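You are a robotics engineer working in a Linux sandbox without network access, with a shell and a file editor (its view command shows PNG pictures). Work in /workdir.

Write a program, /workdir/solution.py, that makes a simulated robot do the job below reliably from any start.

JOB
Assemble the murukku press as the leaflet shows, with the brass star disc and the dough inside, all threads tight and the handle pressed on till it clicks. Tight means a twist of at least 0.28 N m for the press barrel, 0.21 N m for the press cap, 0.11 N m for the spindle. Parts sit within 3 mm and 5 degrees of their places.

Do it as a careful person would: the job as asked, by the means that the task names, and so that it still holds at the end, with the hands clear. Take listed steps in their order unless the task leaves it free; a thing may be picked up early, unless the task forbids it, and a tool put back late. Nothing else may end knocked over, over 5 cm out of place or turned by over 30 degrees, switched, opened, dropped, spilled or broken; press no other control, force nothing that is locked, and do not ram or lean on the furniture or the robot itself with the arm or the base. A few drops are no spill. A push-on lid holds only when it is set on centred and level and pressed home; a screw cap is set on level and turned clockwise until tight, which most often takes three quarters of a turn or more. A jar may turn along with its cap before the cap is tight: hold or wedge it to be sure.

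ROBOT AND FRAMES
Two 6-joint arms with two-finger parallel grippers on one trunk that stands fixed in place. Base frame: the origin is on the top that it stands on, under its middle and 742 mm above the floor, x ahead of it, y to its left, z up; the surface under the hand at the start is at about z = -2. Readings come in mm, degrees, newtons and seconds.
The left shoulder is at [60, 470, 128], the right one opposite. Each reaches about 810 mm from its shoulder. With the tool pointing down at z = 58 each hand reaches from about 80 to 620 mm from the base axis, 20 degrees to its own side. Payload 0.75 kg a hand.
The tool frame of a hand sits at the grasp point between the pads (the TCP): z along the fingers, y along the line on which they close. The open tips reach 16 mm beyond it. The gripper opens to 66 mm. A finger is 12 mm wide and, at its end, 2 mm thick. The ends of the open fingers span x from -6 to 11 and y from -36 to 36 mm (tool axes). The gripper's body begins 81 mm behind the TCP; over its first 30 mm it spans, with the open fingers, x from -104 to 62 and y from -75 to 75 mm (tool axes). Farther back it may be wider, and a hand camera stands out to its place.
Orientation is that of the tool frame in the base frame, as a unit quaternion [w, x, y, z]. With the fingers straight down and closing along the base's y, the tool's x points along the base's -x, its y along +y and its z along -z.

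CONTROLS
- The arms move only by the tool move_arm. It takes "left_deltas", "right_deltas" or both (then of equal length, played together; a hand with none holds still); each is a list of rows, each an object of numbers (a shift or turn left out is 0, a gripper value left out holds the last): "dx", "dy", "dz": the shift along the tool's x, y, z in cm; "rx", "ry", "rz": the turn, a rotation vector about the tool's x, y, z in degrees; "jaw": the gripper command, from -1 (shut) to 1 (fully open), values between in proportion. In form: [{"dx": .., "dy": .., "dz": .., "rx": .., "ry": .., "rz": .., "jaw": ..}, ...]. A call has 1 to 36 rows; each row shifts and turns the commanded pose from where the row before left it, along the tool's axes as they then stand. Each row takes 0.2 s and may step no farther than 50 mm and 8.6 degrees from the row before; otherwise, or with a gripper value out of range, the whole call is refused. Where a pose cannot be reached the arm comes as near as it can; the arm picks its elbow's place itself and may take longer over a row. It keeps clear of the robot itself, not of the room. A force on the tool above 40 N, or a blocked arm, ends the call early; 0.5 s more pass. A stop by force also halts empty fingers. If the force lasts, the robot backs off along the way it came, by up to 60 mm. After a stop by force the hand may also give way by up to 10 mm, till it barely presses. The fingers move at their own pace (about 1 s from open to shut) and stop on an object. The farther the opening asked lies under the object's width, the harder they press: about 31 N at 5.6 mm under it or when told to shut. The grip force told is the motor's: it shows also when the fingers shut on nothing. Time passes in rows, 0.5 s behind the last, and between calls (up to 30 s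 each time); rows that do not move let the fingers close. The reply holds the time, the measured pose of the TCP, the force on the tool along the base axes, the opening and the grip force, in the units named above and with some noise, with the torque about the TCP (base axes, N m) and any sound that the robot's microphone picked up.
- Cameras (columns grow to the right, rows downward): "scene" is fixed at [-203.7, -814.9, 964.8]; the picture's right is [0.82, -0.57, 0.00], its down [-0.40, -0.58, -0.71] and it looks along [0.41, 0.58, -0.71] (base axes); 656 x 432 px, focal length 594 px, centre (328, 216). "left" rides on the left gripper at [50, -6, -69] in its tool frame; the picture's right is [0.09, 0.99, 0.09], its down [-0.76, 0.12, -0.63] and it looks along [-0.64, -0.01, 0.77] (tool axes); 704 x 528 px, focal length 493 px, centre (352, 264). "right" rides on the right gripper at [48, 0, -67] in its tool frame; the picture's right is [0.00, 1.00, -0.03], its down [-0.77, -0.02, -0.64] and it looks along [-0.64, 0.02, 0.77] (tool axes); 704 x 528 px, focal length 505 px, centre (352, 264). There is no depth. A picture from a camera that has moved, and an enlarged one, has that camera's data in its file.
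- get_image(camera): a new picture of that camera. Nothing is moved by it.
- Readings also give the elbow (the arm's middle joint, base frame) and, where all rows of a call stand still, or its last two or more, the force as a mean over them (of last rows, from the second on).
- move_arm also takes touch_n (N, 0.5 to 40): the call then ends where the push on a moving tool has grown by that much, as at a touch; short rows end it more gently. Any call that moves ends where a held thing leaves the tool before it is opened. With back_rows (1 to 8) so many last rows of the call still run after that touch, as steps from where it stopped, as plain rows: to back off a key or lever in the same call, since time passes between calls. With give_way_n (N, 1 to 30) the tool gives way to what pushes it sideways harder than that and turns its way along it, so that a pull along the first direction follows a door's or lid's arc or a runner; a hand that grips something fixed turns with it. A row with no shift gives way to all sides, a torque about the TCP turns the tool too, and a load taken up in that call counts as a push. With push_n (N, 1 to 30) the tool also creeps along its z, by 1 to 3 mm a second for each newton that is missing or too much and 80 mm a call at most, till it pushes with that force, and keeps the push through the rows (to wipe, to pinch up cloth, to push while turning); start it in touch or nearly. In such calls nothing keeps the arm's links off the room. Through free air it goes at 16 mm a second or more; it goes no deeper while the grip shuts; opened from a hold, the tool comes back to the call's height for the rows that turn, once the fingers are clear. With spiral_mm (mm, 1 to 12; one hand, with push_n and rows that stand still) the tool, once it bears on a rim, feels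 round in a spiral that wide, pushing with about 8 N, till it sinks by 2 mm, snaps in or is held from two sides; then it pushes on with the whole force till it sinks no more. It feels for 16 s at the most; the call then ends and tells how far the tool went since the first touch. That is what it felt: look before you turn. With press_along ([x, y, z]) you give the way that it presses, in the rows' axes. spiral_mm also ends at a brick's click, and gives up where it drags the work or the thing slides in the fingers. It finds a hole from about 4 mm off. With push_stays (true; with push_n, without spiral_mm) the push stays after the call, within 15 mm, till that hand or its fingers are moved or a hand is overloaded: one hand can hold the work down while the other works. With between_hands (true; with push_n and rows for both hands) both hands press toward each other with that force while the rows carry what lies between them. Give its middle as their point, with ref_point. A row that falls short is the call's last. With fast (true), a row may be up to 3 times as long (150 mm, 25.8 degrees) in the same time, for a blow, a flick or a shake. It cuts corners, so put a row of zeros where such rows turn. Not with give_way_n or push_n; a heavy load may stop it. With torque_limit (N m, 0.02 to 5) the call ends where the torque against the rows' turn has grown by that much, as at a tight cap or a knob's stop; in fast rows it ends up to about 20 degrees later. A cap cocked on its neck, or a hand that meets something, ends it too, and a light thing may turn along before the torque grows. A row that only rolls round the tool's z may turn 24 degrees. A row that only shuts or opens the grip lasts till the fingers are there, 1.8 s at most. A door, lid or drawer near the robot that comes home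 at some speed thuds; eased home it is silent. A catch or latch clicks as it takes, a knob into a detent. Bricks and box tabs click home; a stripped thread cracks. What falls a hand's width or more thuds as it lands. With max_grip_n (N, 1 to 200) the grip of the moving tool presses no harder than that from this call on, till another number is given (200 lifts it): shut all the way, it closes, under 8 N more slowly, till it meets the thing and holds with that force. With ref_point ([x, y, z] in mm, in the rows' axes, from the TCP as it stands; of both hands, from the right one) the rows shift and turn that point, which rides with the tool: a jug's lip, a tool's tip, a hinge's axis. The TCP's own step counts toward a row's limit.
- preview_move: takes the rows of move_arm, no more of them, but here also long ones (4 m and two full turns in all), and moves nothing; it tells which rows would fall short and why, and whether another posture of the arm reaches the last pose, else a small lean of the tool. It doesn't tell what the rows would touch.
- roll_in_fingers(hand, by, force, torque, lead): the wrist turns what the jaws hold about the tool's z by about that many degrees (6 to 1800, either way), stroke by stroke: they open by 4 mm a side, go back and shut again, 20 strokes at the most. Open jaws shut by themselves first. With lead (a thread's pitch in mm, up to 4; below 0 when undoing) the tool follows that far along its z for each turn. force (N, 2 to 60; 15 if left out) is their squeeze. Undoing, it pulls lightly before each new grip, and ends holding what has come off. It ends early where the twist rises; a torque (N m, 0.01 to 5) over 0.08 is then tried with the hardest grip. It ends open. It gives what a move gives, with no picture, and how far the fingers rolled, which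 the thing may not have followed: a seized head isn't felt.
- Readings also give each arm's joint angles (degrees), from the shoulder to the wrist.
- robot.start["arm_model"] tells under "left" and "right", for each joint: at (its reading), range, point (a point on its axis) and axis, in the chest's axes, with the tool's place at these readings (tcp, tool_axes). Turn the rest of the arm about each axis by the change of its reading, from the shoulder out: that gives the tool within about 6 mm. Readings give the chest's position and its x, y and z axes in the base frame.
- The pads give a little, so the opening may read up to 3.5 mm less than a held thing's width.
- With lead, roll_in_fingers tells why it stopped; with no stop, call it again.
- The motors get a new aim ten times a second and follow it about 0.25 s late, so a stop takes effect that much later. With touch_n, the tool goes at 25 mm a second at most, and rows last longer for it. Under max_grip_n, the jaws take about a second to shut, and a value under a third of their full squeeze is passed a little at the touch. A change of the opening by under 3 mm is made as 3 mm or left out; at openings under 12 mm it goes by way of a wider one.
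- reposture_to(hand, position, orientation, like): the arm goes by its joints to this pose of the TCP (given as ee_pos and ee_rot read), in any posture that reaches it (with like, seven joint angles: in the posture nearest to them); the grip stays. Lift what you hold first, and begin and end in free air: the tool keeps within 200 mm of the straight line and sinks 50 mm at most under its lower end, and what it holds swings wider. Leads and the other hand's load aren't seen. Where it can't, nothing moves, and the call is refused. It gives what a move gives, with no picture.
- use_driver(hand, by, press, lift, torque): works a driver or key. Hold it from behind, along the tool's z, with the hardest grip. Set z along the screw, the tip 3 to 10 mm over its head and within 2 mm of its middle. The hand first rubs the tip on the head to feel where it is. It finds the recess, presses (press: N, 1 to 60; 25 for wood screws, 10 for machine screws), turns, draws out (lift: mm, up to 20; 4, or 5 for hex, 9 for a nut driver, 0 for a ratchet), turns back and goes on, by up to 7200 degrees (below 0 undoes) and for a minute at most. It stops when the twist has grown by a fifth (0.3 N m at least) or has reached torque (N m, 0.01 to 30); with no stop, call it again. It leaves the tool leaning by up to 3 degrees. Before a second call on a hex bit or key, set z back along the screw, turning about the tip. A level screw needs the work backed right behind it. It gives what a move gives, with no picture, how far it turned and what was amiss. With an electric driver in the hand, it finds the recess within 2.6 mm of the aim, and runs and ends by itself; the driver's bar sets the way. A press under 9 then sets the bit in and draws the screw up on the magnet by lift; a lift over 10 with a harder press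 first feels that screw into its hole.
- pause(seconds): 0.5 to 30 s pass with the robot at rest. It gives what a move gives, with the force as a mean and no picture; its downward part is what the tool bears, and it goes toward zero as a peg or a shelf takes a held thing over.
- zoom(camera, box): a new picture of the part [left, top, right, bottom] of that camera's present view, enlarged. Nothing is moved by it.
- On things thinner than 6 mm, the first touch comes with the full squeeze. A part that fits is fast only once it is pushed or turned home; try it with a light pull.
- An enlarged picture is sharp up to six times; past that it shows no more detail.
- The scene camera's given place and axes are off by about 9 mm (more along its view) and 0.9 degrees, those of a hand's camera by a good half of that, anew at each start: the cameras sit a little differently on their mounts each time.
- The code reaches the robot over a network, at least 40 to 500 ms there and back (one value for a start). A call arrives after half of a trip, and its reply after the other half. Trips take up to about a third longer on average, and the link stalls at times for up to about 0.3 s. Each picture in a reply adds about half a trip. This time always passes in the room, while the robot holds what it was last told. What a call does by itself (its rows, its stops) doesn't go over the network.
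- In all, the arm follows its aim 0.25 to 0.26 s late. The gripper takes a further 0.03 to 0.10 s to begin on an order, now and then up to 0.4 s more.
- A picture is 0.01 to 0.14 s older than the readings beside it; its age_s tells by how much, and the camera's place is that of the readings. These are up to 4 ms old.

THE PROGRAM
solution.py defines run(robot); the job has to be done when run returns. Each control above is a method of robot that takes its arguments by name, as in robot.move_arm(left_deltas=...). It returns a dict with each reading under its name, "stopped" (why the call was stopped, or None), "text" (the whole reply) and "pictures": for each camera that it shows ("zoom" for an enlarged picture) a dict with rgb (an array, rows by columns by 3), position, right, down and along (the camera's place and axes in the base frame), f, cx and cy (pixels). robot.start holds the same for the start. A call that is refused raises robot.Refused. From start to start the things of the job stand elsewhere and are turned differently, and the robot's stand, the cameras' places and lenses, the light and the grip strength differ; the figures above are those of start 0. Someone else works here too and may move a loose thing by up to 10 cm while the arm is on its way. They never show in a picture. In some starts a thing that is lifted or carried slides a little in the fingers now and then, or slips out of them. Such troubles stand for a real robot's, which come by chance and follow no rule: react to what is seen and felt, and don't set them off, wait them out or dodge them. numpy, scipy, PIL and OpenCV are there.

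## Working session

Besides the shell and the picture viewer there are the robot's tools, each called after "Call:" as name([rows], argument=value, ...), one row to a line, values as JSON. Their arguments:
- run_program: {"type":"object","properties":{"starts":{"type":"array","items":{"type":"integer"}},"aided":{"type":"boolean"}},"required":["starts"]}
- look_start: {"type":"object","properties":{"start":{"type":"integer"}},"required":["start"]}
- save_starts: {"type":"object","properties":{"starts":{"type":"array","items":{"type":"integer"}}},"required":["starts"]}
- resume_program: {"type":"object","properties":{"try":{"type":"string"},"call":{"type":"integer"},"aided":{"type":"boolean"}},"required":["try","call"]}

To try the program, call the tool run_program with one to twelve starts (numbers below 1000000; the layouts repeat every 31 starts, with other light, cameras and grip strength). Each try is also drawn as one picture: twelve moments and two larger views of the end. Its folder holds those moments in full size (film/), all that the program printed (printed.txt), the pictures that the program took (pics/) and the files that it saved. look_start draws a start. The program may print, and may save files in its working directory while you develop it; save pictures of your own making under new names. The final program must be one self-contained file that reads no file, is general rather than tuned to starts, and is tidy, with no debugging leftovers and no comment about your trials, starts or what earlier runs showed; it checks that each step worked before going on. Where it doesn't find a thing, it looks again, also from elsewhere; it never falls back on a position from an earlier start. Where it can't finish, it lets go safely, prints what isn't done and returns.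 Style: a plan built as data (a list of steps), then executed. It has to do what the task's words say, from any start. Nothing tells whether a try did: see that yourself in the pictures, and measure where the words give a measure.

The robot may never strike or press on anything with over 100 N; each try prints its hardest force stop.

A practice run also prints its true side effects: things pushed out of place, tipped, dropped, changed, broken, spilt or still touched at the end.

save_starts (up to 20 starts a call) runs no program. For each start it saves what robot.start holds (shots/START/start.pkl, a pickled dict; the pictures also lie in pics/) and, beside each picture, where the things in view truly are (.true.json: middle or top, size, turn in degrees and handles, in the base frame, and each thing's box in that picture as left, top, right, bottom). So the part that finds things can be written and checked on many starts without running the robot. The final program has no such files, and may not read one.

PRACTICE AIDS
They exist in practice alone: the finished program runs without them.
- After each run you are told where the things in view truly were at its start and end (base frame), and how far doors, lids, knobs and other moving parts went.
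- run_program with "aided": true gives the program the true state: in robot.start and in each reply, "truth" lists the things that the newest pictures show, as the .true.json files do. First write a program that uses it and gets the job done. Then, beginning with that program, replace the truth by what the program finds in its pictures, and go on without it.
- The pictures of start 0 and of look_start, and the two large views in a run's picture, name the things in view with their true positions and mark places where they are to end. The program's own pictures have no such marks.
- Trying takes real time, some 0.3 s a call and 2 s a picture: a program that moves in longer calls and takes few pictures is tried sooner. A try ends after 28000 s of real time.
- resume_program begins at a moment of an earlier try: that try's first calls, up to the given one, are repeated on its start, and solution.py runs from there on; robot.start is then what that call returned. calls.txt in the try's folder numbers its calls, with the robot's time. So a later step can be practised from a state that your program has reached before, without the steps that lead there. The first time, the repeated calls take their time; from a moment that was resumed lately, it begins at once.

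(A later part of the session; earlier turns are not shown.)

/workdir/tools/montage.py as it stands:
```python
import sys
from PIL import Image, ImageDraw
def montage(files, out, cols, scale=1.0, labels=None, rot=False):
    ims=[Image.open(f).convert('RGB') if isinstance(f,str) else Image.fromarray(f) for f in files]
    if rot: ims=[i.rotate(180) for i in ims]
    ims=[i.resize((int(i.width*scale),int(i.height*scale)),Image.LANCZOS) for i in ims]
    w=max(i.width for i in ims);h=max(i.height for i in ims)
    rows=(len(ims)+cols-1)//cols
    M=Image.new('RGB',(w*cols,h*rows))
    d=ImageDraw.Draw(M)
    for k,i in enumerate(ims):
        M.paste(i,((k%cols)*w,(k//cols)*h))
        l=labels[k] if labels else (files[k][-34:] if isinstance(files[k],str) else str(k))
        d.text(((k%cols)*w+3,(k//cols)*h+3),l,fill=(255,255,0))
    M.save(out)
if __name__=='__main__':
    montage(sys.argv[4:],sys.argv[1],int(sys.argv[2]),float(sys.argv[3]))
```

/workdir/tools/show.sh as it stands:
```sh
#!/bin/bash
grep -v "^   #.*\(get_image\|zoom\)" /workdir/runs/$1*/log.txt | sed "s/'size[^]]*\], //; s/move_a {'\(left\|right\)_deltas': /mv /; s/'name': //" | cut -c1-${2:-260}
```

```bash
cd /workdir && tools/show.sh 013 200 | grep -v "^   #.*g[0-9.]*  $" ; tools/show.sh 013 | grep -A3 max_grip; python tools/montage.py tmp/m.png 4 0.55 runs/013_start2/ov_*.png $(ls runs/013_start2/pics/*.png | sed -n '5,7p;11,12p')
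```

```text
  seen barrel:0.97/0.8 piston:0.91/1.0 cap:0.95/0.6 handle:0.87/1.0 | cost 144.5 s 0.983 table -8.0 new [] slack [ 0.04  0.07  0.03 -0.01 -0.01  0.02] 0.6s
INSPECT barrel [193.86 -33.03  60.04] 69.1872158872803
  TRUE {'press barrel', 'centre': [190.0, -36.0, 101.0], 'yaw': 19.0, 'tilt': 0, 'foot_top_z': [59.0, 143.0]}
  TRUE {'press tripod', 'centre': [172.0, -33.0, 29.0], 'yaw': 82.0, 'tilt': 0, 'foot_top_z': [-9.0, 67.0]}
  seen dough:0.92/1.0 | cost 146.5 s 0.983 table -8.1 new [] slack [-0.2  -0.02 -0.01  0.    0.02  0.  ] 0.2s
  settled True 1 calls, miss [-0.32 -0.49  0.5  -0.01  0.13  0.07] sag [-0.19  0.14  0.39  0.64 -0.43 -0.29]
  seen dough:0.95/0.9 | cost 147.8 s 0.984 table -8.2 new [] slack [-0.16 -0.08 -0.02 -0.    0.01  0.  ] 0.2s
  settled True 7 calls, miss [ 0.39  0.49 -0.2  -0.01  0.21 -0.06] sag [ 0.14  0.33  0.23  0.61 -0.48 -0.27]
held guess [ 3.99  1.48 60.58] [-0.01 -0.   -1.  ] fit (array([ 1.78,  0.7 , 64.01]), array([  0.11,  -0.56, -57.29]), 0.42105263157894735, 0.8558558558558559)
  TRUE {'dough roll', 'centre': [366.0, 292.0, 68.0], 'yaw': 28.0, 'tilt': 0, 'foot_top_z': [39.0, 97.0]}
  settled True 6 calls, miss [ 0.25 -0.4   0.34 -0.2  -0.38  0.04] sag [ 0.21  1.52 -0.81 -0.41  0.3   0.32]
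OFFER z [ -0.33  -0.81 -47.62]
  TRUE {'dough roll', 'centre': [188.0, -34.0, 128.0], 'yaw': 132.0, 'tilt': 1, 'foot_top_z': [98.0, 157.0]}
  TRUE {'dough roll', 'centre': [189.0, -35.0, 88.0], 'yaw': 127.0, 'tilt': 0, 'foot_top_z': [59.0, 117.0]}
== checkpoint dough 252 real 52 s
  seen barrel:0.98/1.0 | cost 149.1 s 0.984 table -8.3 new [] slack [ 0.08  0.04  0.02  0.   -0.   -0.  ] 0.9s
  seen piston:0.98/1.0 cap:0.96/0.9 | cost 157.3 s 0.984 table -8.4 new [] slack [ 0.09 -0.29  0.19 -0.   -0.05 -0.06] 0.4s
  settled True 0 calls, miss [ 0.41  0.32  0.36  0.34 -0.13 -0.13] sag [-0.19 -0.18  0.26  0.52 -0.3  -0.59]
  seen piston:0.98/1.0 | cost 158.5 s 0.983 table -8.2 new [] slack [ 0.06 -0.05 -0.15 -0.01 -0.   -0.  ] 0.3s
  settled True 4 calls, miss [-0.52 -0.28  0.27 -0.1   0.51 -0.07] sag [-0.18 -0.15  0.13  0.45  0.14 -0.6 ]
held guess [ 1.29 -0.52 27.08] [ 0.01  0.01 -1.  ] fit (array([ 1.33, -0.2 , 26.91]), array([  0.78,   0.25, -57.29]), 0.978494623655914, 0.6788321167883211)
  TRUE {'piston', 'centre': [284.0, -291.0, 51.0], 'yaw': 103.0, 'tilt': 0, 'foot_top_z': [39.0, 63.0]}
  settled True 3 calls, miss [-0.31 -0.12  0.4  -0.52 -0.18  0.17] sag [ 0.17  0.01  0.48 -0.36 -0.2   0.12]
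OFFER z [ -0.15  -0.18 -28.03]
  TRUE {'piston', 'centre': [190.0, -36.0, 126.0], 'yaw': 116.0, 'tilt': 3, 'foot_top_z': [112.0, 140.0]}
  TRUE {'dough roll', 'centre': [189.0, -34.0, 86.0], 'yaw': 127.0, 'tilt': 0, 'foot_top_z': [58.0, 115.0]}
  TRUE {'piston', 'centre': [190.0, -35.0, 128.0], 'yaw': 116.0, 'tilt': 0, 'foot_top_z': [117.0, 140.0]}
  TRUE {'dough roll', 'centre': [189.0, -34.0, 88.0], 'yaw': 127.0, 'tilt': 0, 'foot_top_z': [59.0, 117.0]}
== checkpoint piston 280 real 94 s
  seen cap:0.95/1.0 | cost 161.6 s 0.983 table -8.1 new [] slack [ 0.14  0.03 -0.12  0.01 -0.01 -0.01] 0.3s
  settled True 0 calls, miss [-0.6  -0.32  0.41  0.42  0.13 -0.21] sag [-0.04  0.14  0.5   0.51 -0.48 -0.2 ]
  seen cap:0.94/1.0 | cost 165.2 s 0.983 table -8.0 new [] slack [ 0.15  0.16 -0.05  0.02 -0.01 -0.01] 0.3s
  settled True 1 calls, miss [ 0.2  -0.16  0.88 -0.04  0.2  -0.  ] sag [-0.18  0.28  0.16  0.58 -0.01 -0.37]
held guess [ 1.28  0.58 30.06] [-0. -0. -1.] fit (array([ 1.41, -0.08, 30.13]), array([ -0.64,   0.11, -57.29]), 0.9, 0.7741935483870968)
  TRUE {'press cap', 'centre': [420.0, -226.0, 48.0], 'yaw': 123.0, 'tilt': 1, 'foot_top_z': [35.0, 62.0]}
  settled True 14 calls, miss [ 0.07  0.02  0.32  0.36  0.05 -0.14] sag [-0.08  0.2   0.49 -0.23  0.1   0.02]
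OFFER z [ 1.44  2.87 -0.53]
  TRUE {'press cap', 'centre': [191.0, -33.0, 157.0], 'yaw': -108.0, 'tilt': 4, 'foot_top_z': [140.0, 173.0]}
== checkpoint capset 310 real 136 s
   #235 t355 mv 2, 'max_grip_n': 4} p[361.8, 289.8, 57.9] F[5.2, -2.3, -0.2] M[-0.24, -0.3, 0.01] o36.8 g3.7  
   #236 t357 mv 7} p[359.9, 291.1, 102.2] F[-0.3, 1.0, -10.4] M[-0.24, -0.32, 0.08] o37.1 g3.3  
held guess [ 3.99  1.48 60.58] [-0.01 -0.   -1.  ] fit (array([ 1.78,  0.7 , 64.01]), array([  0.11,  -0.56, -57.29]), 0.42105263157894735, 0.8558558558558559)
  TRUE {'dough roll', 'centre': [366.0, 292.0, 68.0], 'yaw': 28.0, 'tilt': 0, 'foot_top_z': [39.0, 97.0]}
--
   #249 t377 mv 2, 'max_grip_n': 200} p[188.4, -33.5, 163.8] F[3.8, -13.1, -1.5] M[-0.19, -0.11, 0.03] o49.9 g0.0  
   #250 t379 mv 6} p[188.7, -32.2, 201.2] F[-8.1, 30.2, -12.6] M[-0.36, -0.19, 0.03] o49.9 g0.1  
  TRUE {'dough roll', 'centre': [189.0, -35.0, 88.0], 'yaw': 127.0, 'tilt': 0, 'foot_top_z': [59.0, 117.0]}
   #252 t383 mv 15} p[225.0, 337.1, 210.6] F[8.8, -7.1, 5.7] M[-0.01, -0.14, 0.01] o49.9 g0.0  
```

View /workdir/tmp/m.png

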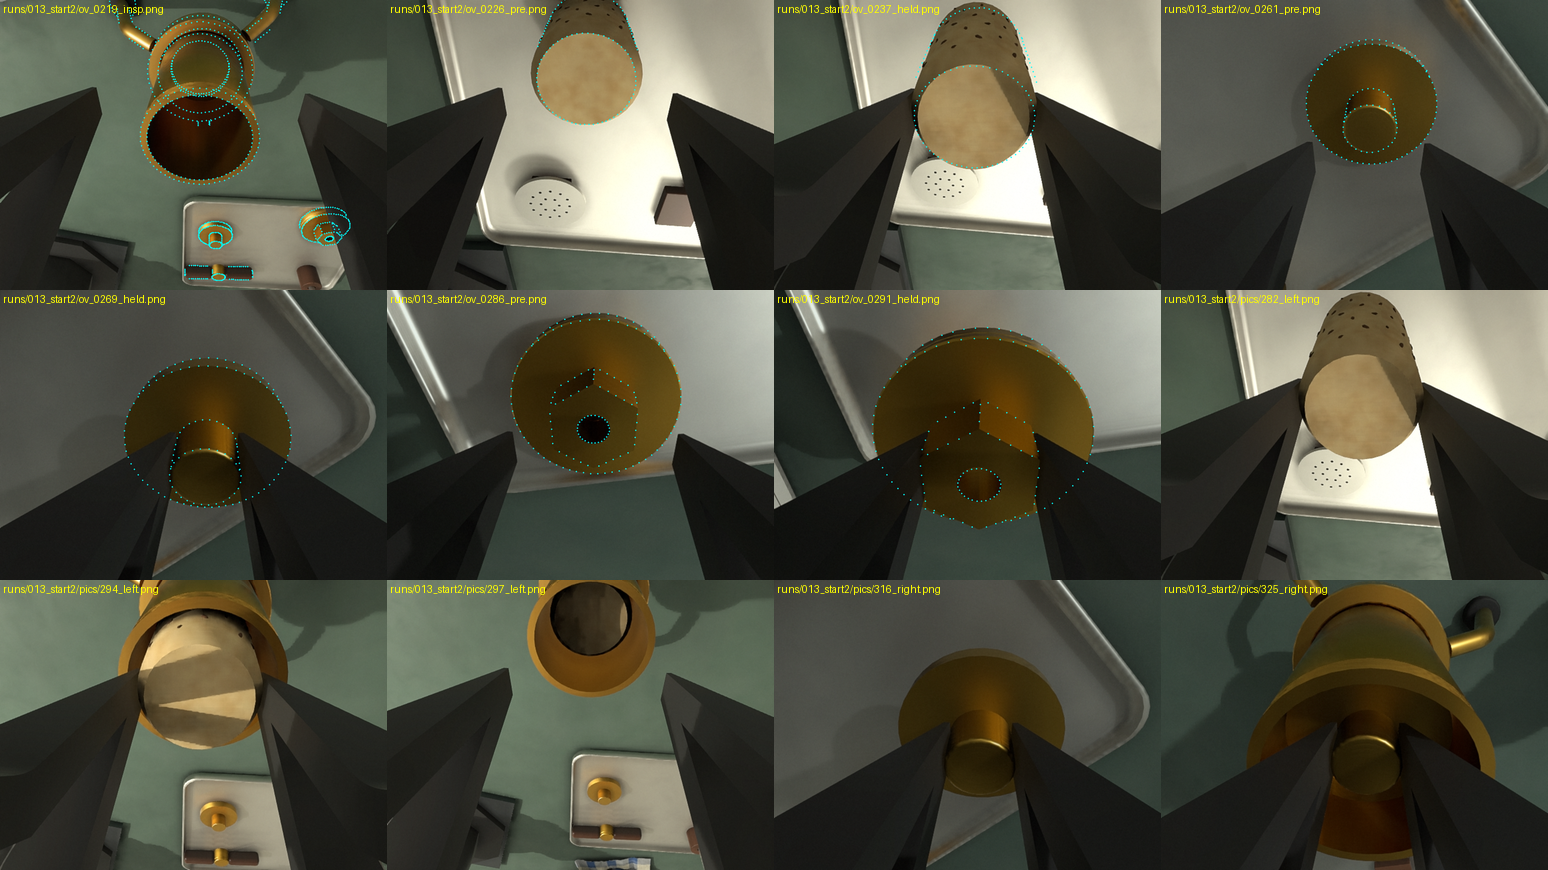

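```bash
cd /workdir && wc -l src/*.py dev/*.py tools/*.py && cat src/a_head.py src/b_shapes.py
```

```text
  106 src/a_head.py
  220 src/b_shapes.py
  230 src/c_vision.py
  224 src/d_arm.py
  186 src/e_world.py
   40 src/f_rig.py
   42 src/kin0.py
   90 src/vis0.py
   52 dev/lib2.py
   17 dev/s1.py
   43 dev/s2.py
   56 dev/s3.py
   67 dev/s4.py
   22 tools/ba0.py
   90 tools/ba1.py
    9 tools/build.py
   16 tools/common.py
   86 tools/devtail.py
   34 tools/errm.py
   69 tools/fing.py
   13 tools/geo.py
   32 tools/layouts.py
    7 tools/lib.py
   17 tools/montage.py
   31 tools/offline.py
   16 tools/plot.py
   43 tools/shapefit.py
   14 tools/stiff.py
    7 tools/truths.py
 1879 total
"""Assemble the murukku press.

The hand cameras find the parts by fitting edge models to their pictures. The
same fits calibrate the arms, whose readings are off by millimetres and degrees.
Lengths are in mm, angles in degrees, poses are 4 x 4 matrices in the base frame.
"""
from dataclasses import dataclass, field
from functools import cached_property
from itertools import product

import cv2
import numpy as np
from scipy.spatial.transform import Rotation


class Failure(Exception):
    """A step did not work."""


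# ------------------------------------------------------------------ geometry

RAD = np.pi / 180
UP = np.array([0.0, 0.0, 1.0])


def pose(at=(0, 0, 0), turn=(0, 0, 0)):
    T = np.eye(4)
    T[:3, :3] = cv2.Rodrigues(np.asarray(turn, float) * RAD)[0]
    T[:3, 3] = at
    return T


def pose_from_axes(at, axes):
    u, _, v = np.linalg.svd(np.array(axes, float).T)
    T = pose(at)
    T[:3, :3] = u @ v
    return T


def inverse(T):
    return np.linalg.inv(T)


def apply(T, points):
    return np.asarray(points, float) @ T[:3, :3].T + T[:3, 3]


def nudged(T, step):
    """T shifted by step[:3] and turned about its own origin by step[3:]."""
    out = pose(turn=step[3:]) @ T
    out[:3, 3] = T[:3, 3] + step[:3]
    return out


def difference(A, B):
    """The step that nudges B onto A."""
    turn = Rotation.from_matrix(A[:3, :3] @ B[:3, :3].T).as_rotvec(degrees=True)
    return np.r_[A[:3, 3] - B[:3, 3], turn]


def raised(T, height):
    return pose((0, 0, height)) @ T


def spun(degrees):
    return pose(turn=(0, 0, degrees))


def pointing_down(at, heading):
    """Tool pose with the fingers down and the camera looking along heading."""
    return pose(at, (0, 0, heading)) @ pose(turn=(0, 180, 0))


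def bearing(vector):
    return np.arctan2(vector[1], vector[0]) / RAD


def toward(heading):
    return np.array([np.cos(heading * RAD), np.sin(heading * RAD), 0.0])


def wrapped(angle, period=360):
    return (angle + period / 2) % period - period / 2


def tilt_of(T):
    return np.arccos(np.clip(T[2, 2], -1, 1)) / RAD


def unit(v):
    return v / (np.linalg.norm(v, axis=-1, keepdims=True) + 1e-12)


def flat_distance(a, b):
    return float(np.hypot(a[0] - b[0], a[1] - b[1]))


def hinge_steps(axes, points, origin):
    """Columns: how one degree about each hinge nudges a frame at origin."""
    return np.r_[np.cross(axes, origin - points).T * RAD, np.transpose(axes)]


def slide_steps(axes):
    return np.r_[np.transpose(axes), np.zeros((3, len(axes)))]


# -------------------------------------------------------------------- shapes
# A solid gives the edges that it shows to an eye, as (points, tangents), and
# tells which points it hides from that eye.

SKIN = 0.05


def segment(a, b, count):
    along = (np.arange(count)[:, None] + 0.8) / (count + 0.6)
    return a + along * (b - a), np.tile(unit(b - a), (count, 1))


def rounded(points, one, other, fillet, eye):
    """Where a rounded edge between faces with these normals shows, and if it is a silhouette."""
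    facing_one = ((eye - points) * one).sum(1, keepdims=True)
    facing_other = ((eye - points) * other).sum(1, keepdims=True)
    silhouette = facing_one * facing_other < 0
    normal = np.where(silhouette, abs(facing_other) * one + abs(facing_one) * other, one + other)
    return points + fillet * (unit(normal) - one - other), silhouette[:, 0]


class Tube:
    """Upright tube. shows: o/O outer rim below/above, i/I inner rim, s sides."""

    def __init__(self, inner, outer, bottom, top, shows, fillet=0.0, at=(0, 0, 0)):
        self.inner, self.outer, self.bottom, self.top = inner, outer, bottom, top
        self.shows, self.fillet, self.at = shows, fillet, np.array(at, float)

    def edges(self, eye):
        rims = {"o": (self.outer, self.bottom), "O": (self.outer, self.top),
                "i": (self.inner, self.bottom), "I": (self.inner, self.top)}
        for key, (radius, z) in rims.items():
            if key in self.shows:
                count = 64 if radius > 16 else 28
                angle = (np.arange(count) + 0.5) * 2 * np.pi / count
                out = np.c_[np.cos(angle), np.sin(angle), np.zeros(count)]
                points, tangents = self.at + radius * out + z * UP, np.cross(UP, out)
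                if self.fillet and key in "oO":
                    points, silhouette = rounded(points, out, UP if key == "O" else -UP, self.fillet, eye)
                    sharp = silhouette | (self.fillet < 1)
                    points, tangents = points[sharp], tangents[sharp]
                yield points, tangents
        if "s" in self.shows:
            half = np.arccos(min(1, self.outer / (flat_distance(eye, self.at) + 1e-9))) / RAD
            count = 12 if self.top - self.bottom > 24 else 5
            for side in (half, -half):
                foot = self.at + self.outer * toward(bearing(eye - self.at) + side)
                yield segment(foot + self.bottom * UP, foot + self.top * UP, count)

    def hides(self, points, eye):
        start, ray = points - self.at, eye - points
        rise = np.where(abs(ray[:, 2]) < 1e-9, 1e-9, ray[:, 2])
        skin = SKIN + 0.3 * self.fillet
        a = (self.bottom + skin - start[:, 2]) / rise
        b = (self.top - skin - start[:, 2]) / rise
        enter, leave = np.minimum(a, b).clip(0), np.maximum(a, b).clip(None, 1)
        start, ray = start[:, :2], ray[:, :2]
        nearest = np.clip(-(start * ray).sum(1) / ((ray ** 2).sum(1) + 1e-9), enter, leave)
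        radius = [np.linalg.norm(start + t[:, None] * ray, axis=1) for t in (nearest, enter, leave)]
        return ((enter < leave) & (radius[0] < self.outer - skin)
                & (np.maximum(radius[1], radius[2]) > self.inner + SKIN))


class Prism:
    """Upright regular prism with a corner at the given bearing."""

    def __init__(self, sides, radius, bottom, top, corner):
        angles = corner + np.arange(sides) * 360 / sides
        self.corners = np.array([radius * toward(a) for a in angles])
        self.bottom, self.top = bottom * UP, top * UP
        self.normals = np.array([toward(a + 180 / sides) for a in angles] + [UP, -UP])
        self.levels = np.r_[[radius * np.cos(np.pi / sides)] * sides, top, -bottom]

    def edges(self, eye):
        for a, b in zip(self.corners, np.roll(self.corners, 1, 0)):
            yield segment(a + self.top, b + self.top, 5)
            yield segment(a + self.bottom, b + self.bottom, 5)
            yield segment(a + self.bottom, a + self.top, 3)

    def hides(self, points, eye):
        rate = (eye - points) @ self.normals.T
        t = (self.levels - SKIN - points @ self.normals.T) / np.where(abs(rate) < 1e-9, 1e-9, rate)
        return np.where(rate < 0, t, 0).max(1).clip(0) < np.where(rate >= 0, t, 1).min(1).clip(None, 1)


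class Rod:
    """Round bar between two points."""

    def __init__(self, a, b, radius):
        self.a, self.b, self.radius = np.array(a, float), np.array(b, float), radius

    def edges(self, eye):
        side = self.radius * unit(np.cross(self.b - self.a, eye - self.a))
        yield segment(self.a + side, self.b + side, 6)
        yield segment(self.a - side, self.b - side, 6)

    def hides(self, points, eye):
        ray = unit(eye - points)[:, None]
        centres = np.linspace(self.a, self.b, 10)[None] - points[:, None]
        ahead = (centres * ray).sum(2, keepdims=True).clip(0)
        return np.linalg.norm(centres - ahead * ray, axis=2).min(1) < self.radius - 0.2


class Block:
    """Box with rounded edges."""

    def __init__(self, centre, half, fillet):
        self.centre, self.half, self.fillet = np.array(centre, float), np.array(half, float), fillet
        self.normals = np.r_[np.eye(3), -np.eye(3)]
        self.levels = np.tile(self.half, 2) - 0.3 * fillet + self.normals @ self.centre

    def edges(self, eye):
        for axis, first, second in product(range(3), (1, -1), (1, -1)):
            along, one, other = np.roll(np.eye(3), -axis, 0) * [[1], [first], [second]]
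            middle, reach = self.centre + (one + other) * self.half, along * (self.half - self.fillet)
            points, tangents = segment(middle - reach, middle + reach, int(reach.sum() / 2) + 2)
            points, silhouette = rounded(points, one, other, self.fillet, eye)
            yield points[silhouette], tangents[silhouette]

    hides = Prism.hides


class Star:
    """Outline of a six-pointed opening."""

    def __init__(self, centre, outer, inner, point):
        self.corners = np.array([centre + (inner if k % 2 else outer) * toward(point + 30 * k)
                                 for k in range(12)])

    def edges(self, eye):
        following = np.roll(self.corners, 1, 0)
        yield (self.corners + following) / 2, unit(following - self.corners)

    def hides(self, points, eye):
        return np.zeros(len(points), bool)


@dataclass(eq=False)
class Part:
    """A thing at scale 1, with its origin under its middle."""
    name: str
    round_solids: list
    other_solids: list
    period: float       # it looks the same after this turn; 0 if it is round
    radius: float
    height: float
    rest: float         # height above the table at which it is laid out
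    colour: str
    patch: tuple        # radius and height of a circle on it that has this colour

    def outline(self, eye, only_round=False):
        solids = self.round_solids + ([] if only_round else self.other_solids)
        edges = [edge for solid in solids for edge in solid.edges(eye)]
        points, tangents = (np.concatenate(column) for column in zip(*edges))
        seen = ~self.hides(points, eye)
        seen &= abs((unit(eye - points) * tangents).sum(1)) < 0.985
        return points[seen], tangents[seen]

    def hides(self, points, eye):
        return np.any([s.hides(points, eye) for s in self.round_solids + self.other_solids], axis=0)


LEGS = (90, 210, 330)
FOOT_CIRCLE, FOOT_RADIUS = 72.1, 10.7

TRIPOD = Part(
    "tripod", [Tube(28.85, 36.05, 61.0, 76.5, "oOI"), Tube(20.95, 28.85, 61.0, 65.25, "iI")],
    [solid for leg in LEGS for solid in (
        Tube(0, FOOT_RADIUS, 0, 7.1, "O", 0.6, FOOT_CIRCLE * toward(leg)),
        Rod(39.7 * toward(leg) + 62.2 * UP, 54.8 * toward(leg) + 55.6 * UP, 4.75),
        Rod(60.3 * toward(leg) + 47 * UP, 70.9 * toward(leg) + 12 * UP, 4.75))],
    120, 36.0, 76.5, 0.0, "brass", (32.5, 76.5))
DISC = Part(
    "star disc", [Tube(0, 27.5, 0, 2.8, "O")],
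    [Star(11.5 * toward(a) + 2.8 * UP, 6.8, 3.25, 0) for a in (0, 120, 240)],
    120, 27.5, 2.8, 12.2, "brass", (23.0, 2.8))
BARREL = Part(
    "barrel", [Tube(24.8, 27.95, 0, 85.2, "oOI"), Tube(24.8, 27.5, 10, 75, "s")], [],
    0, 28.0, 85.2, 4.0, "brass", (26.3, 85.2))
DOUGH = Part(
    "dough", [Tube(0, 21.5, 0, 50, "os", 4.6), Tube(0, 18.5, 50, 58.0, "O")], [],
    0, 21.5, 58.0, 4.0, "dough", (12.0, 57.5))
PISTON = Part(
    "piston", [Tube(0, 24.2, 0, 7.1, "oO"), Tube(0, 8.9, 7.1, 21.9, "oOs")], [],
    0, 24.2, 24.0, 4.0, "brass", (17.0, 7.1))
CAP = Part(
    "cap", [Tube(0, 31.7, 0, 11.5, "oO", 0.7), Tube(5.25, 13.0, 11.5, 27.1, "I")],
    [Prism(6, 16.1, 11.5, 27.1, 30)],
    60, 32.0, 27.1, 4.0, "brass", (24.0, 11.5))
SPINDLE = Part(
    "spindle", [Tube(0, 4.85, 35, 69.2, "s"), Tube(0, 11.8, 69.2, 85.2, "oOs"),
                Tube(0, 3.45, 85.2, 95, "s")], [],
    0, 12.0, 98.0, 4.0, "steel", (8.0, 85.2))
HANDLE = Part(
    "handle", [Tube(0, 10.7, 0, 16.9, "O")],
    [Block((32.9 * end, 0, 9.0), (22.6, 7.5, 9.0), 4.8) for end in (1, -1)],
    180, 56.0, 18.0, 4.0, "brass", (6.0, 17.5))
PARTS = (TRIPOD, DISC, BARREL, DOUGH, PISTON, CAP, SPINDLE, HANDLE)

FINGERTIP = np.array([3.2, 0.0, 16.0])      # middle of the fingers' ends, tool frame
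FULL_OPENING = 66.0


def finger_section(opening, side, back):
    """Corners of a finger's cross-section so far behind its end, in the tool frame."""
    far, near = -5.0 - 0.361 * back, 5.05 + 0.196 * back
    inner, outer = -0.09 + 0.101 * back, 1.51 + 0.453 * back
    return FINGERTIP + [[x, side * (opening / 2 + y), -back]
                        for x, y in ((far, inner), (near, inner), (near, outer), (far, outer))]


def finger_outline(opening):
    edges = []
    for side in (1, -1):
        end, root = finger_section(opening, side, 0), finger_section(opening, side, 36)
        edges += [segment(end[0], end[1], 10), segment(end[1], end[2], 2),
                  segment(end[0], root[0], 14), segment(end[2], root[2], 14)]
    return tuple(np.concatenate(column) for column in zip(*edges))
```

```bash
cd /workdir && cat src/c_vision.py
```

```text
# -------------------------------------------------------------------- vision

OPPONENT = np.array([[1 / 3, 1 / 3, 1 / 3], [0.8, 0, -0.8], [-0.4, 0.8, -0.4]], np.float32)
COLOURS = {                      # ranges of hue (degrees) and saturation
    "brass": ((15, 62), (0.42, 1.0)),
    "dough": ((12, 70), (0.15, 0.66)),
    "steel": ((0, 360), (0.0, 0.28)),
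}


def sample(image, uv, border=cv2.BORDER_CONSTANT, method=cv2.INTER_LINEAR):
    uv = uv.astype(np.float32)
    return cv2.remap(image, uv[..., 0], uv[..., 1], method, borderMode=border)


class Picture:
    """A camera picture with the best present estimate of the camera's pose."""

    def __init__(self, data):
        self.rgb = np.ascontiguousarray(data["rgb"], np.uint8)
        self.f = float(data["f"])
        self.centre = np.array([data["cx"], data["cy"]], float) - 0.5
        self.camera = pose_from_axes(data["position"], [data["right"], data["down"], data["along"]])
        self.blocked = np.zeros(self.rgb.shape[:2], np.uint8)
        self._edge_maps = {}

    @cached_property
    def channels(self):
        return cv2.GaussianBlur(self.rgb.astype(np.float32), (0, 0), 0.8) @ OPPONENT.T

    @cached_property
    def hsv(self):
        return cv2.cvtColor(cv2.blur(self.rgb, (3, 3)).astype(np.float32) / 255, cv2.COLOR_RGB2HSV)

    @cached_property
    def noise(self):
        step = self.channels[::3, 2::3][:, :200] - self.channels[::3, :-2:3][:, :200]
        return max(0.4, float(np.median(np.linalg.norm(step, axis=2))) / 2)

    def shed(self):
        """Free the memory of what was derived from the pixels."""
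        self._edge_maps = {}
        for name in ("channels", "hsv"):
            vars(self).pop(name, None)

    @property
    def eye(self):
        return self.camera[:3, 3]

    def project(self, points):
        local = (points - self.eye) @ self.camera[:3, :3]
        return self.centre + self.f * local[..., :2] / np.maximum(local[..., 2:], 1)

    def project_edges(self, points, tangents):
        uv = self.project(points)
        along = unit(self.project(points + 0.1 * tangents) - uv)
        return uv, np.c_[along[:, 1], -along[:, 0]]

    def pixels_per_mm(self, point):
        return self.f / max(20.0, (point - self.eye) @ self.camera[:3, 2])

    def edge_gradient(self, points, normals):
        """Pixels that each edge moves along its normal per mm that its point moves."""
        local = (points - self.eye) @ self.camera[:3, :3]
        rate = np.c_[normals, -(normals * local[:, :2]).sum(1) / local[:, 2]]
        return self.f / local[:, 2:] * rate @ self.camera[:3, :3].T

    def shows(self, uv):
        rows, columns = self.blocked.shape
        ok = np.all((uv > 4) & (uv < (columns - 5, rows - 5)), axis=-1)
        ok[ok] = self.blocked[uv[ok][:, 1].astype(int), uv[ok][:, 0].astype(int)] == 0
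        return ok

    def block(self, points):
        """Ignore the pixels behind the convex hull of these points."""
        hull = cv2.convexHull(self.project(points).clip(-20000, 20000).astype(np.int32))
        cv2.fillConvexPoly(self.blocked, hull, 1)
        cv2.polylines(self.blocked, [hull], True, 1, int(self.f / 50))

    def agreement(self, uv, normals, blur):
        """How well edges with these normals fit the picture at uv, from -1 to 1."""
        if blur not in self._edge_maps:
            gx = cv2.Sobel(self.channels, cv2.CV_32F, 1, 0) / 8
            gy = cv2.Sobel(self.channels, cv2.CV_32F, 0, 1) / 8
            weight = (self.blocked == 0) / ((gx * gx + gy * gy).sum(2) + (5 * self.noise) ** 2)
            doubled = np.dstack([(gx * gx - gy * gy).sum(2) * weight, 2 * (gx * gy).sum(2) * weight])
            self._edge_maps[blur] = cv2.GaussianBlur(doubled.astype(np.float32), (0, 0), blur)
        x, y = normals.T
        found = sample(self._edge_maps[blur], uv)
        return found[..., 0] * (x * x - y * y) + found[..., 1] * 2 * x * y

    def nearest_edges(self, uv, normals, reach):
        """Offset along each normal to the likeliest edge, and whether there is one."""
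        steps = np.arange(-reach - 1, reach + 1.01, 0.5)
        across = uv[:, None] + steps[None, :, None] * normals[:, None]
        along = np.c_[-normals[:, 1], normals[:, 0]][:, None]
        strips = [sample(self.channels, across + shift * along, cv2.BORDER_REPLICATE, cv2.INTER_CUBIC)
                  for shift in (-1.5, 0, 1.5)]
        profile = sum(strips) / 3
        slope = np.linalg.norm(profile[:, 2:] - profile[:, :-2], axis=2)
        sideways = np.linalg.norm(strips[2] - strips[0], axis=2)[:, 2:-2] / 3
        before, here, after = slope[:, :-2], slope[:, 1:-1], slope[:, 2:]
        peak = (here >= before) & (here > after) & (here > 2.5 * self.noise) & (here > 1.8 * sideways)
        merit = peak * np.sqrt(here) * np.exp(-0.5 * (steps[2:-2] / (0.7 * reach)) ** 2)
        best = np.arange(len(uv)), merit.argmax(1)
        bend = np.minimum(before[best] - 2 * here[best] + after[best], -1e-6)
        found = merit[best] > 0
        offset = steps[2:-2][best[1]] + 0.25 * (before[best] - after[best]) / bend
        return np.where(found, offset, 0.0), found

    def has_colour(self, uv, colour):
        hue, saturation, value = np.moveaxis(sample(self.hsv, uv, method=cv2.INTER_NEAREST), -1, 0)
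        hues, saturations = COLOURS[colour]
        return ((hue >= hues[0]) & (hue <= hues[1]) & (value > 0.1)
                & (saturation >= saturations[0]) & (saturation <= saturations[1]))


@dataclass(eq=False)
class Sighting:
    """An outline fitted to a picture."""
    picture: Picture
    pose: np.ndarray
    points: np.ndarray      # on the model, at scale 1
    uv: np.ndarray
    normals: np.ndarray
    weights: np.ndarray
    quality: float          # share of the edges in view that were found
    in_view: float          # share of the outline that is in view


def fit_outline(picture, outline, guess, scale, spread, reaches, hidden=None):
    """Fit a pose to the picture's edges; spread is how far it may be from guess."""
    T = guess
    prior = 1 / np.square(spread)
    for reach in reaches:
        points, tangents = outline(apply(inverse(T), picture.eye) / scale)
        placed = apply(T, scale * points)
        uv, normals = picture.project_edges(placed, tangents @ T[:3, :3].T)
        seen = picture.shows(uv)
        if hidden:
            seen &= ~hidden(placed)
        if seen.sum() < 16:
            return None
        points, uv, normals = points[seen], uv[seen], normals[seen]
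        offset, found = picture.nearest_edges(uv, normals, reach)
        uv = uv + offset[:, None] * normals
        slack = max(0.5, reach / 4)
        for _ in range(3):
            placed = apply(T, scale * points)
            miss = ((uv - picture.project(placed)) * normals).sum(1)
            weights = found / (1 + (miss / slack) ** 2) / (2 * slack) ** 2
            rate = picture.edge_gradient(placed, normals)
            jacobian = np.c_[rate, np.cross(placed - T[:3, 3], rate) * RAD]
            T = nudged(T, np.linalg.solve(jacobian.T @ (jacobian * weights[:, None]) + np.diag(prior),
                                          jacobian.T @ (weights * miss) + prior * difference(guess, T)))
    quality = float(np.mean(found & (abs(miss) < 2 * slack)))
    return Sighting(picture, T, points, uv, normals, weights, quality, float(seen.mean()))


def fit_part(picture, part, guess, scale, spread, hidden=None):
    """Fit a part that lies within a few mm of guess, at any turn about its axis."""
    density = picture.pixels_per_mm(apply(guess, scale * part.height * UP))
    fine = max(2.0, 0.7 * density)
    reaches = [max(fine, mm * density) for mm in (4, 3, 2, 1.2, 0, 0)]
    if part.period:
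        rough = fit_outline(picture, lambda eye: part.outline(eye, True), guess, scale, spread,
                            reaches[:4], hidden)
        if rough is None:
            return None

        def merit(T):
            points, tangents = part.outline(apply(inverse(T), picture.eye) / scale)
            uv, normals = picture.project_edges(apply(T, scale * points), tangents @ T[:3, :3].T)
            return picture.agreement(uv[None], normals, 1.5).mean()

        guess = max((rough.pose @ spun(a) for a in np.arange(-part.period / 2, part.period / 2, 3)), key=merit)
        reaches = reaches[1:]
    return fit_outline(picture, part.outline, guess, scale, spread, reaches, hidden)


def likely_places(picture, part, guess, scale, radius, count, hidden=None):
    """Level shifts of guess, within radius, at which the picture resembles the part."""
    tile = min(radius, 30.0)
    tiles = np.arange(-np.ceil((radius - tile) / 60), np.ceil((radius - tile) / 60) + 1) * 60
    patch = scale * np.array([part.patch[0] * toward(a) + part.patch[1] * UP for a in range(0, 360, 30)])
    places = []
    for x, y in product(tiles, tiles):
        T = pose((x, y, 0)) @ guess
        top = apply(T, scale * part.height * UP)
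        density = picture.pixels_per_mm(top)
        margin = (tile + (part.radius if count == 1 else 0)) * density
        uv = picture.project(top)
        if np.any(uv < -margin) or np.any(uv > np.array(picture.blocked.shape[::-1]) + margin):
            continue
        blur = 1.5 if density < 2.5 else 3.0
        steps = np.arange(-tile, tile + 0.01, max(0.6, 1.4 * blur / density))
        shifts = np.stack(np.meshgrid(steps, steps, [0.0]), -1).reshape(-1, 1, 3)
        uv = picture.project(apply(T, patch) + shifts)
        in_view = picture.shows(uv)
        coloured = (picture.has_colour(uv, part.colour) & in_view).sum(1)
        shifts = shifts[coloured >= np.maximum(3, 0.7 * in_view.sum(1))]
        if not len(shifts):
            continue
        points, tangents = part.outline(apply(inverse(T), picture.eye) / scale, True)
        points, tangents = apply(T, scale * points), tangents @ T[:3, :3].T
        normals = picture.project_edges(points, tangents)[1]
        merit = picture.agreement(picture.project(points + shifts), normals, blur)
        merit = (merit * ~hidden(points) if hidden else merit).mean(1)
        places.append((merit.max(), pose(shifts[merit.argmax(), 0]) @ T))
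    chosen = []
    for _, T in sorted(places, key=lambda place: -place[0]):
        if len(chosen) < count and all(flat_distance(T[:3, 3], other[:3, 3]) > 8 for other in chosen):
            chosen.append(T)
    return chosen


def fit_camera_mount(picture, told_mount, opening):
    """The camera's pose in the tool frame, from where it sees the fingers."""
    picture.camera = told_mount
    points, tangents = finger_outline(opening)
    normals = picture.project_edges(points, tangents)[1]
    sideways = np.arange(-14, 14.1, 1.0)
    shifts = np.stack(np.meshgrid(sideways, sideways, np.arange(-24, 24.1, 2.0)), -1).reshape(-1, 1, 3)
    shifts = shifts @ told_mount[:3, :3].T
    merit = picture.agreement(picture.project(points + shifts), normals, 3.0).sum(1)
    fit = fit_outline(picture, lambda eye: (points, tangents), pose(shifts[merit.argmax(), 0]), 1.0,
                      (10, 10, 10, 0.5, 0.5, 0.5), (12, 6, 3, 2, 2))
    return inverse(fit.pose) @ told_mount if fit else told_mount
```

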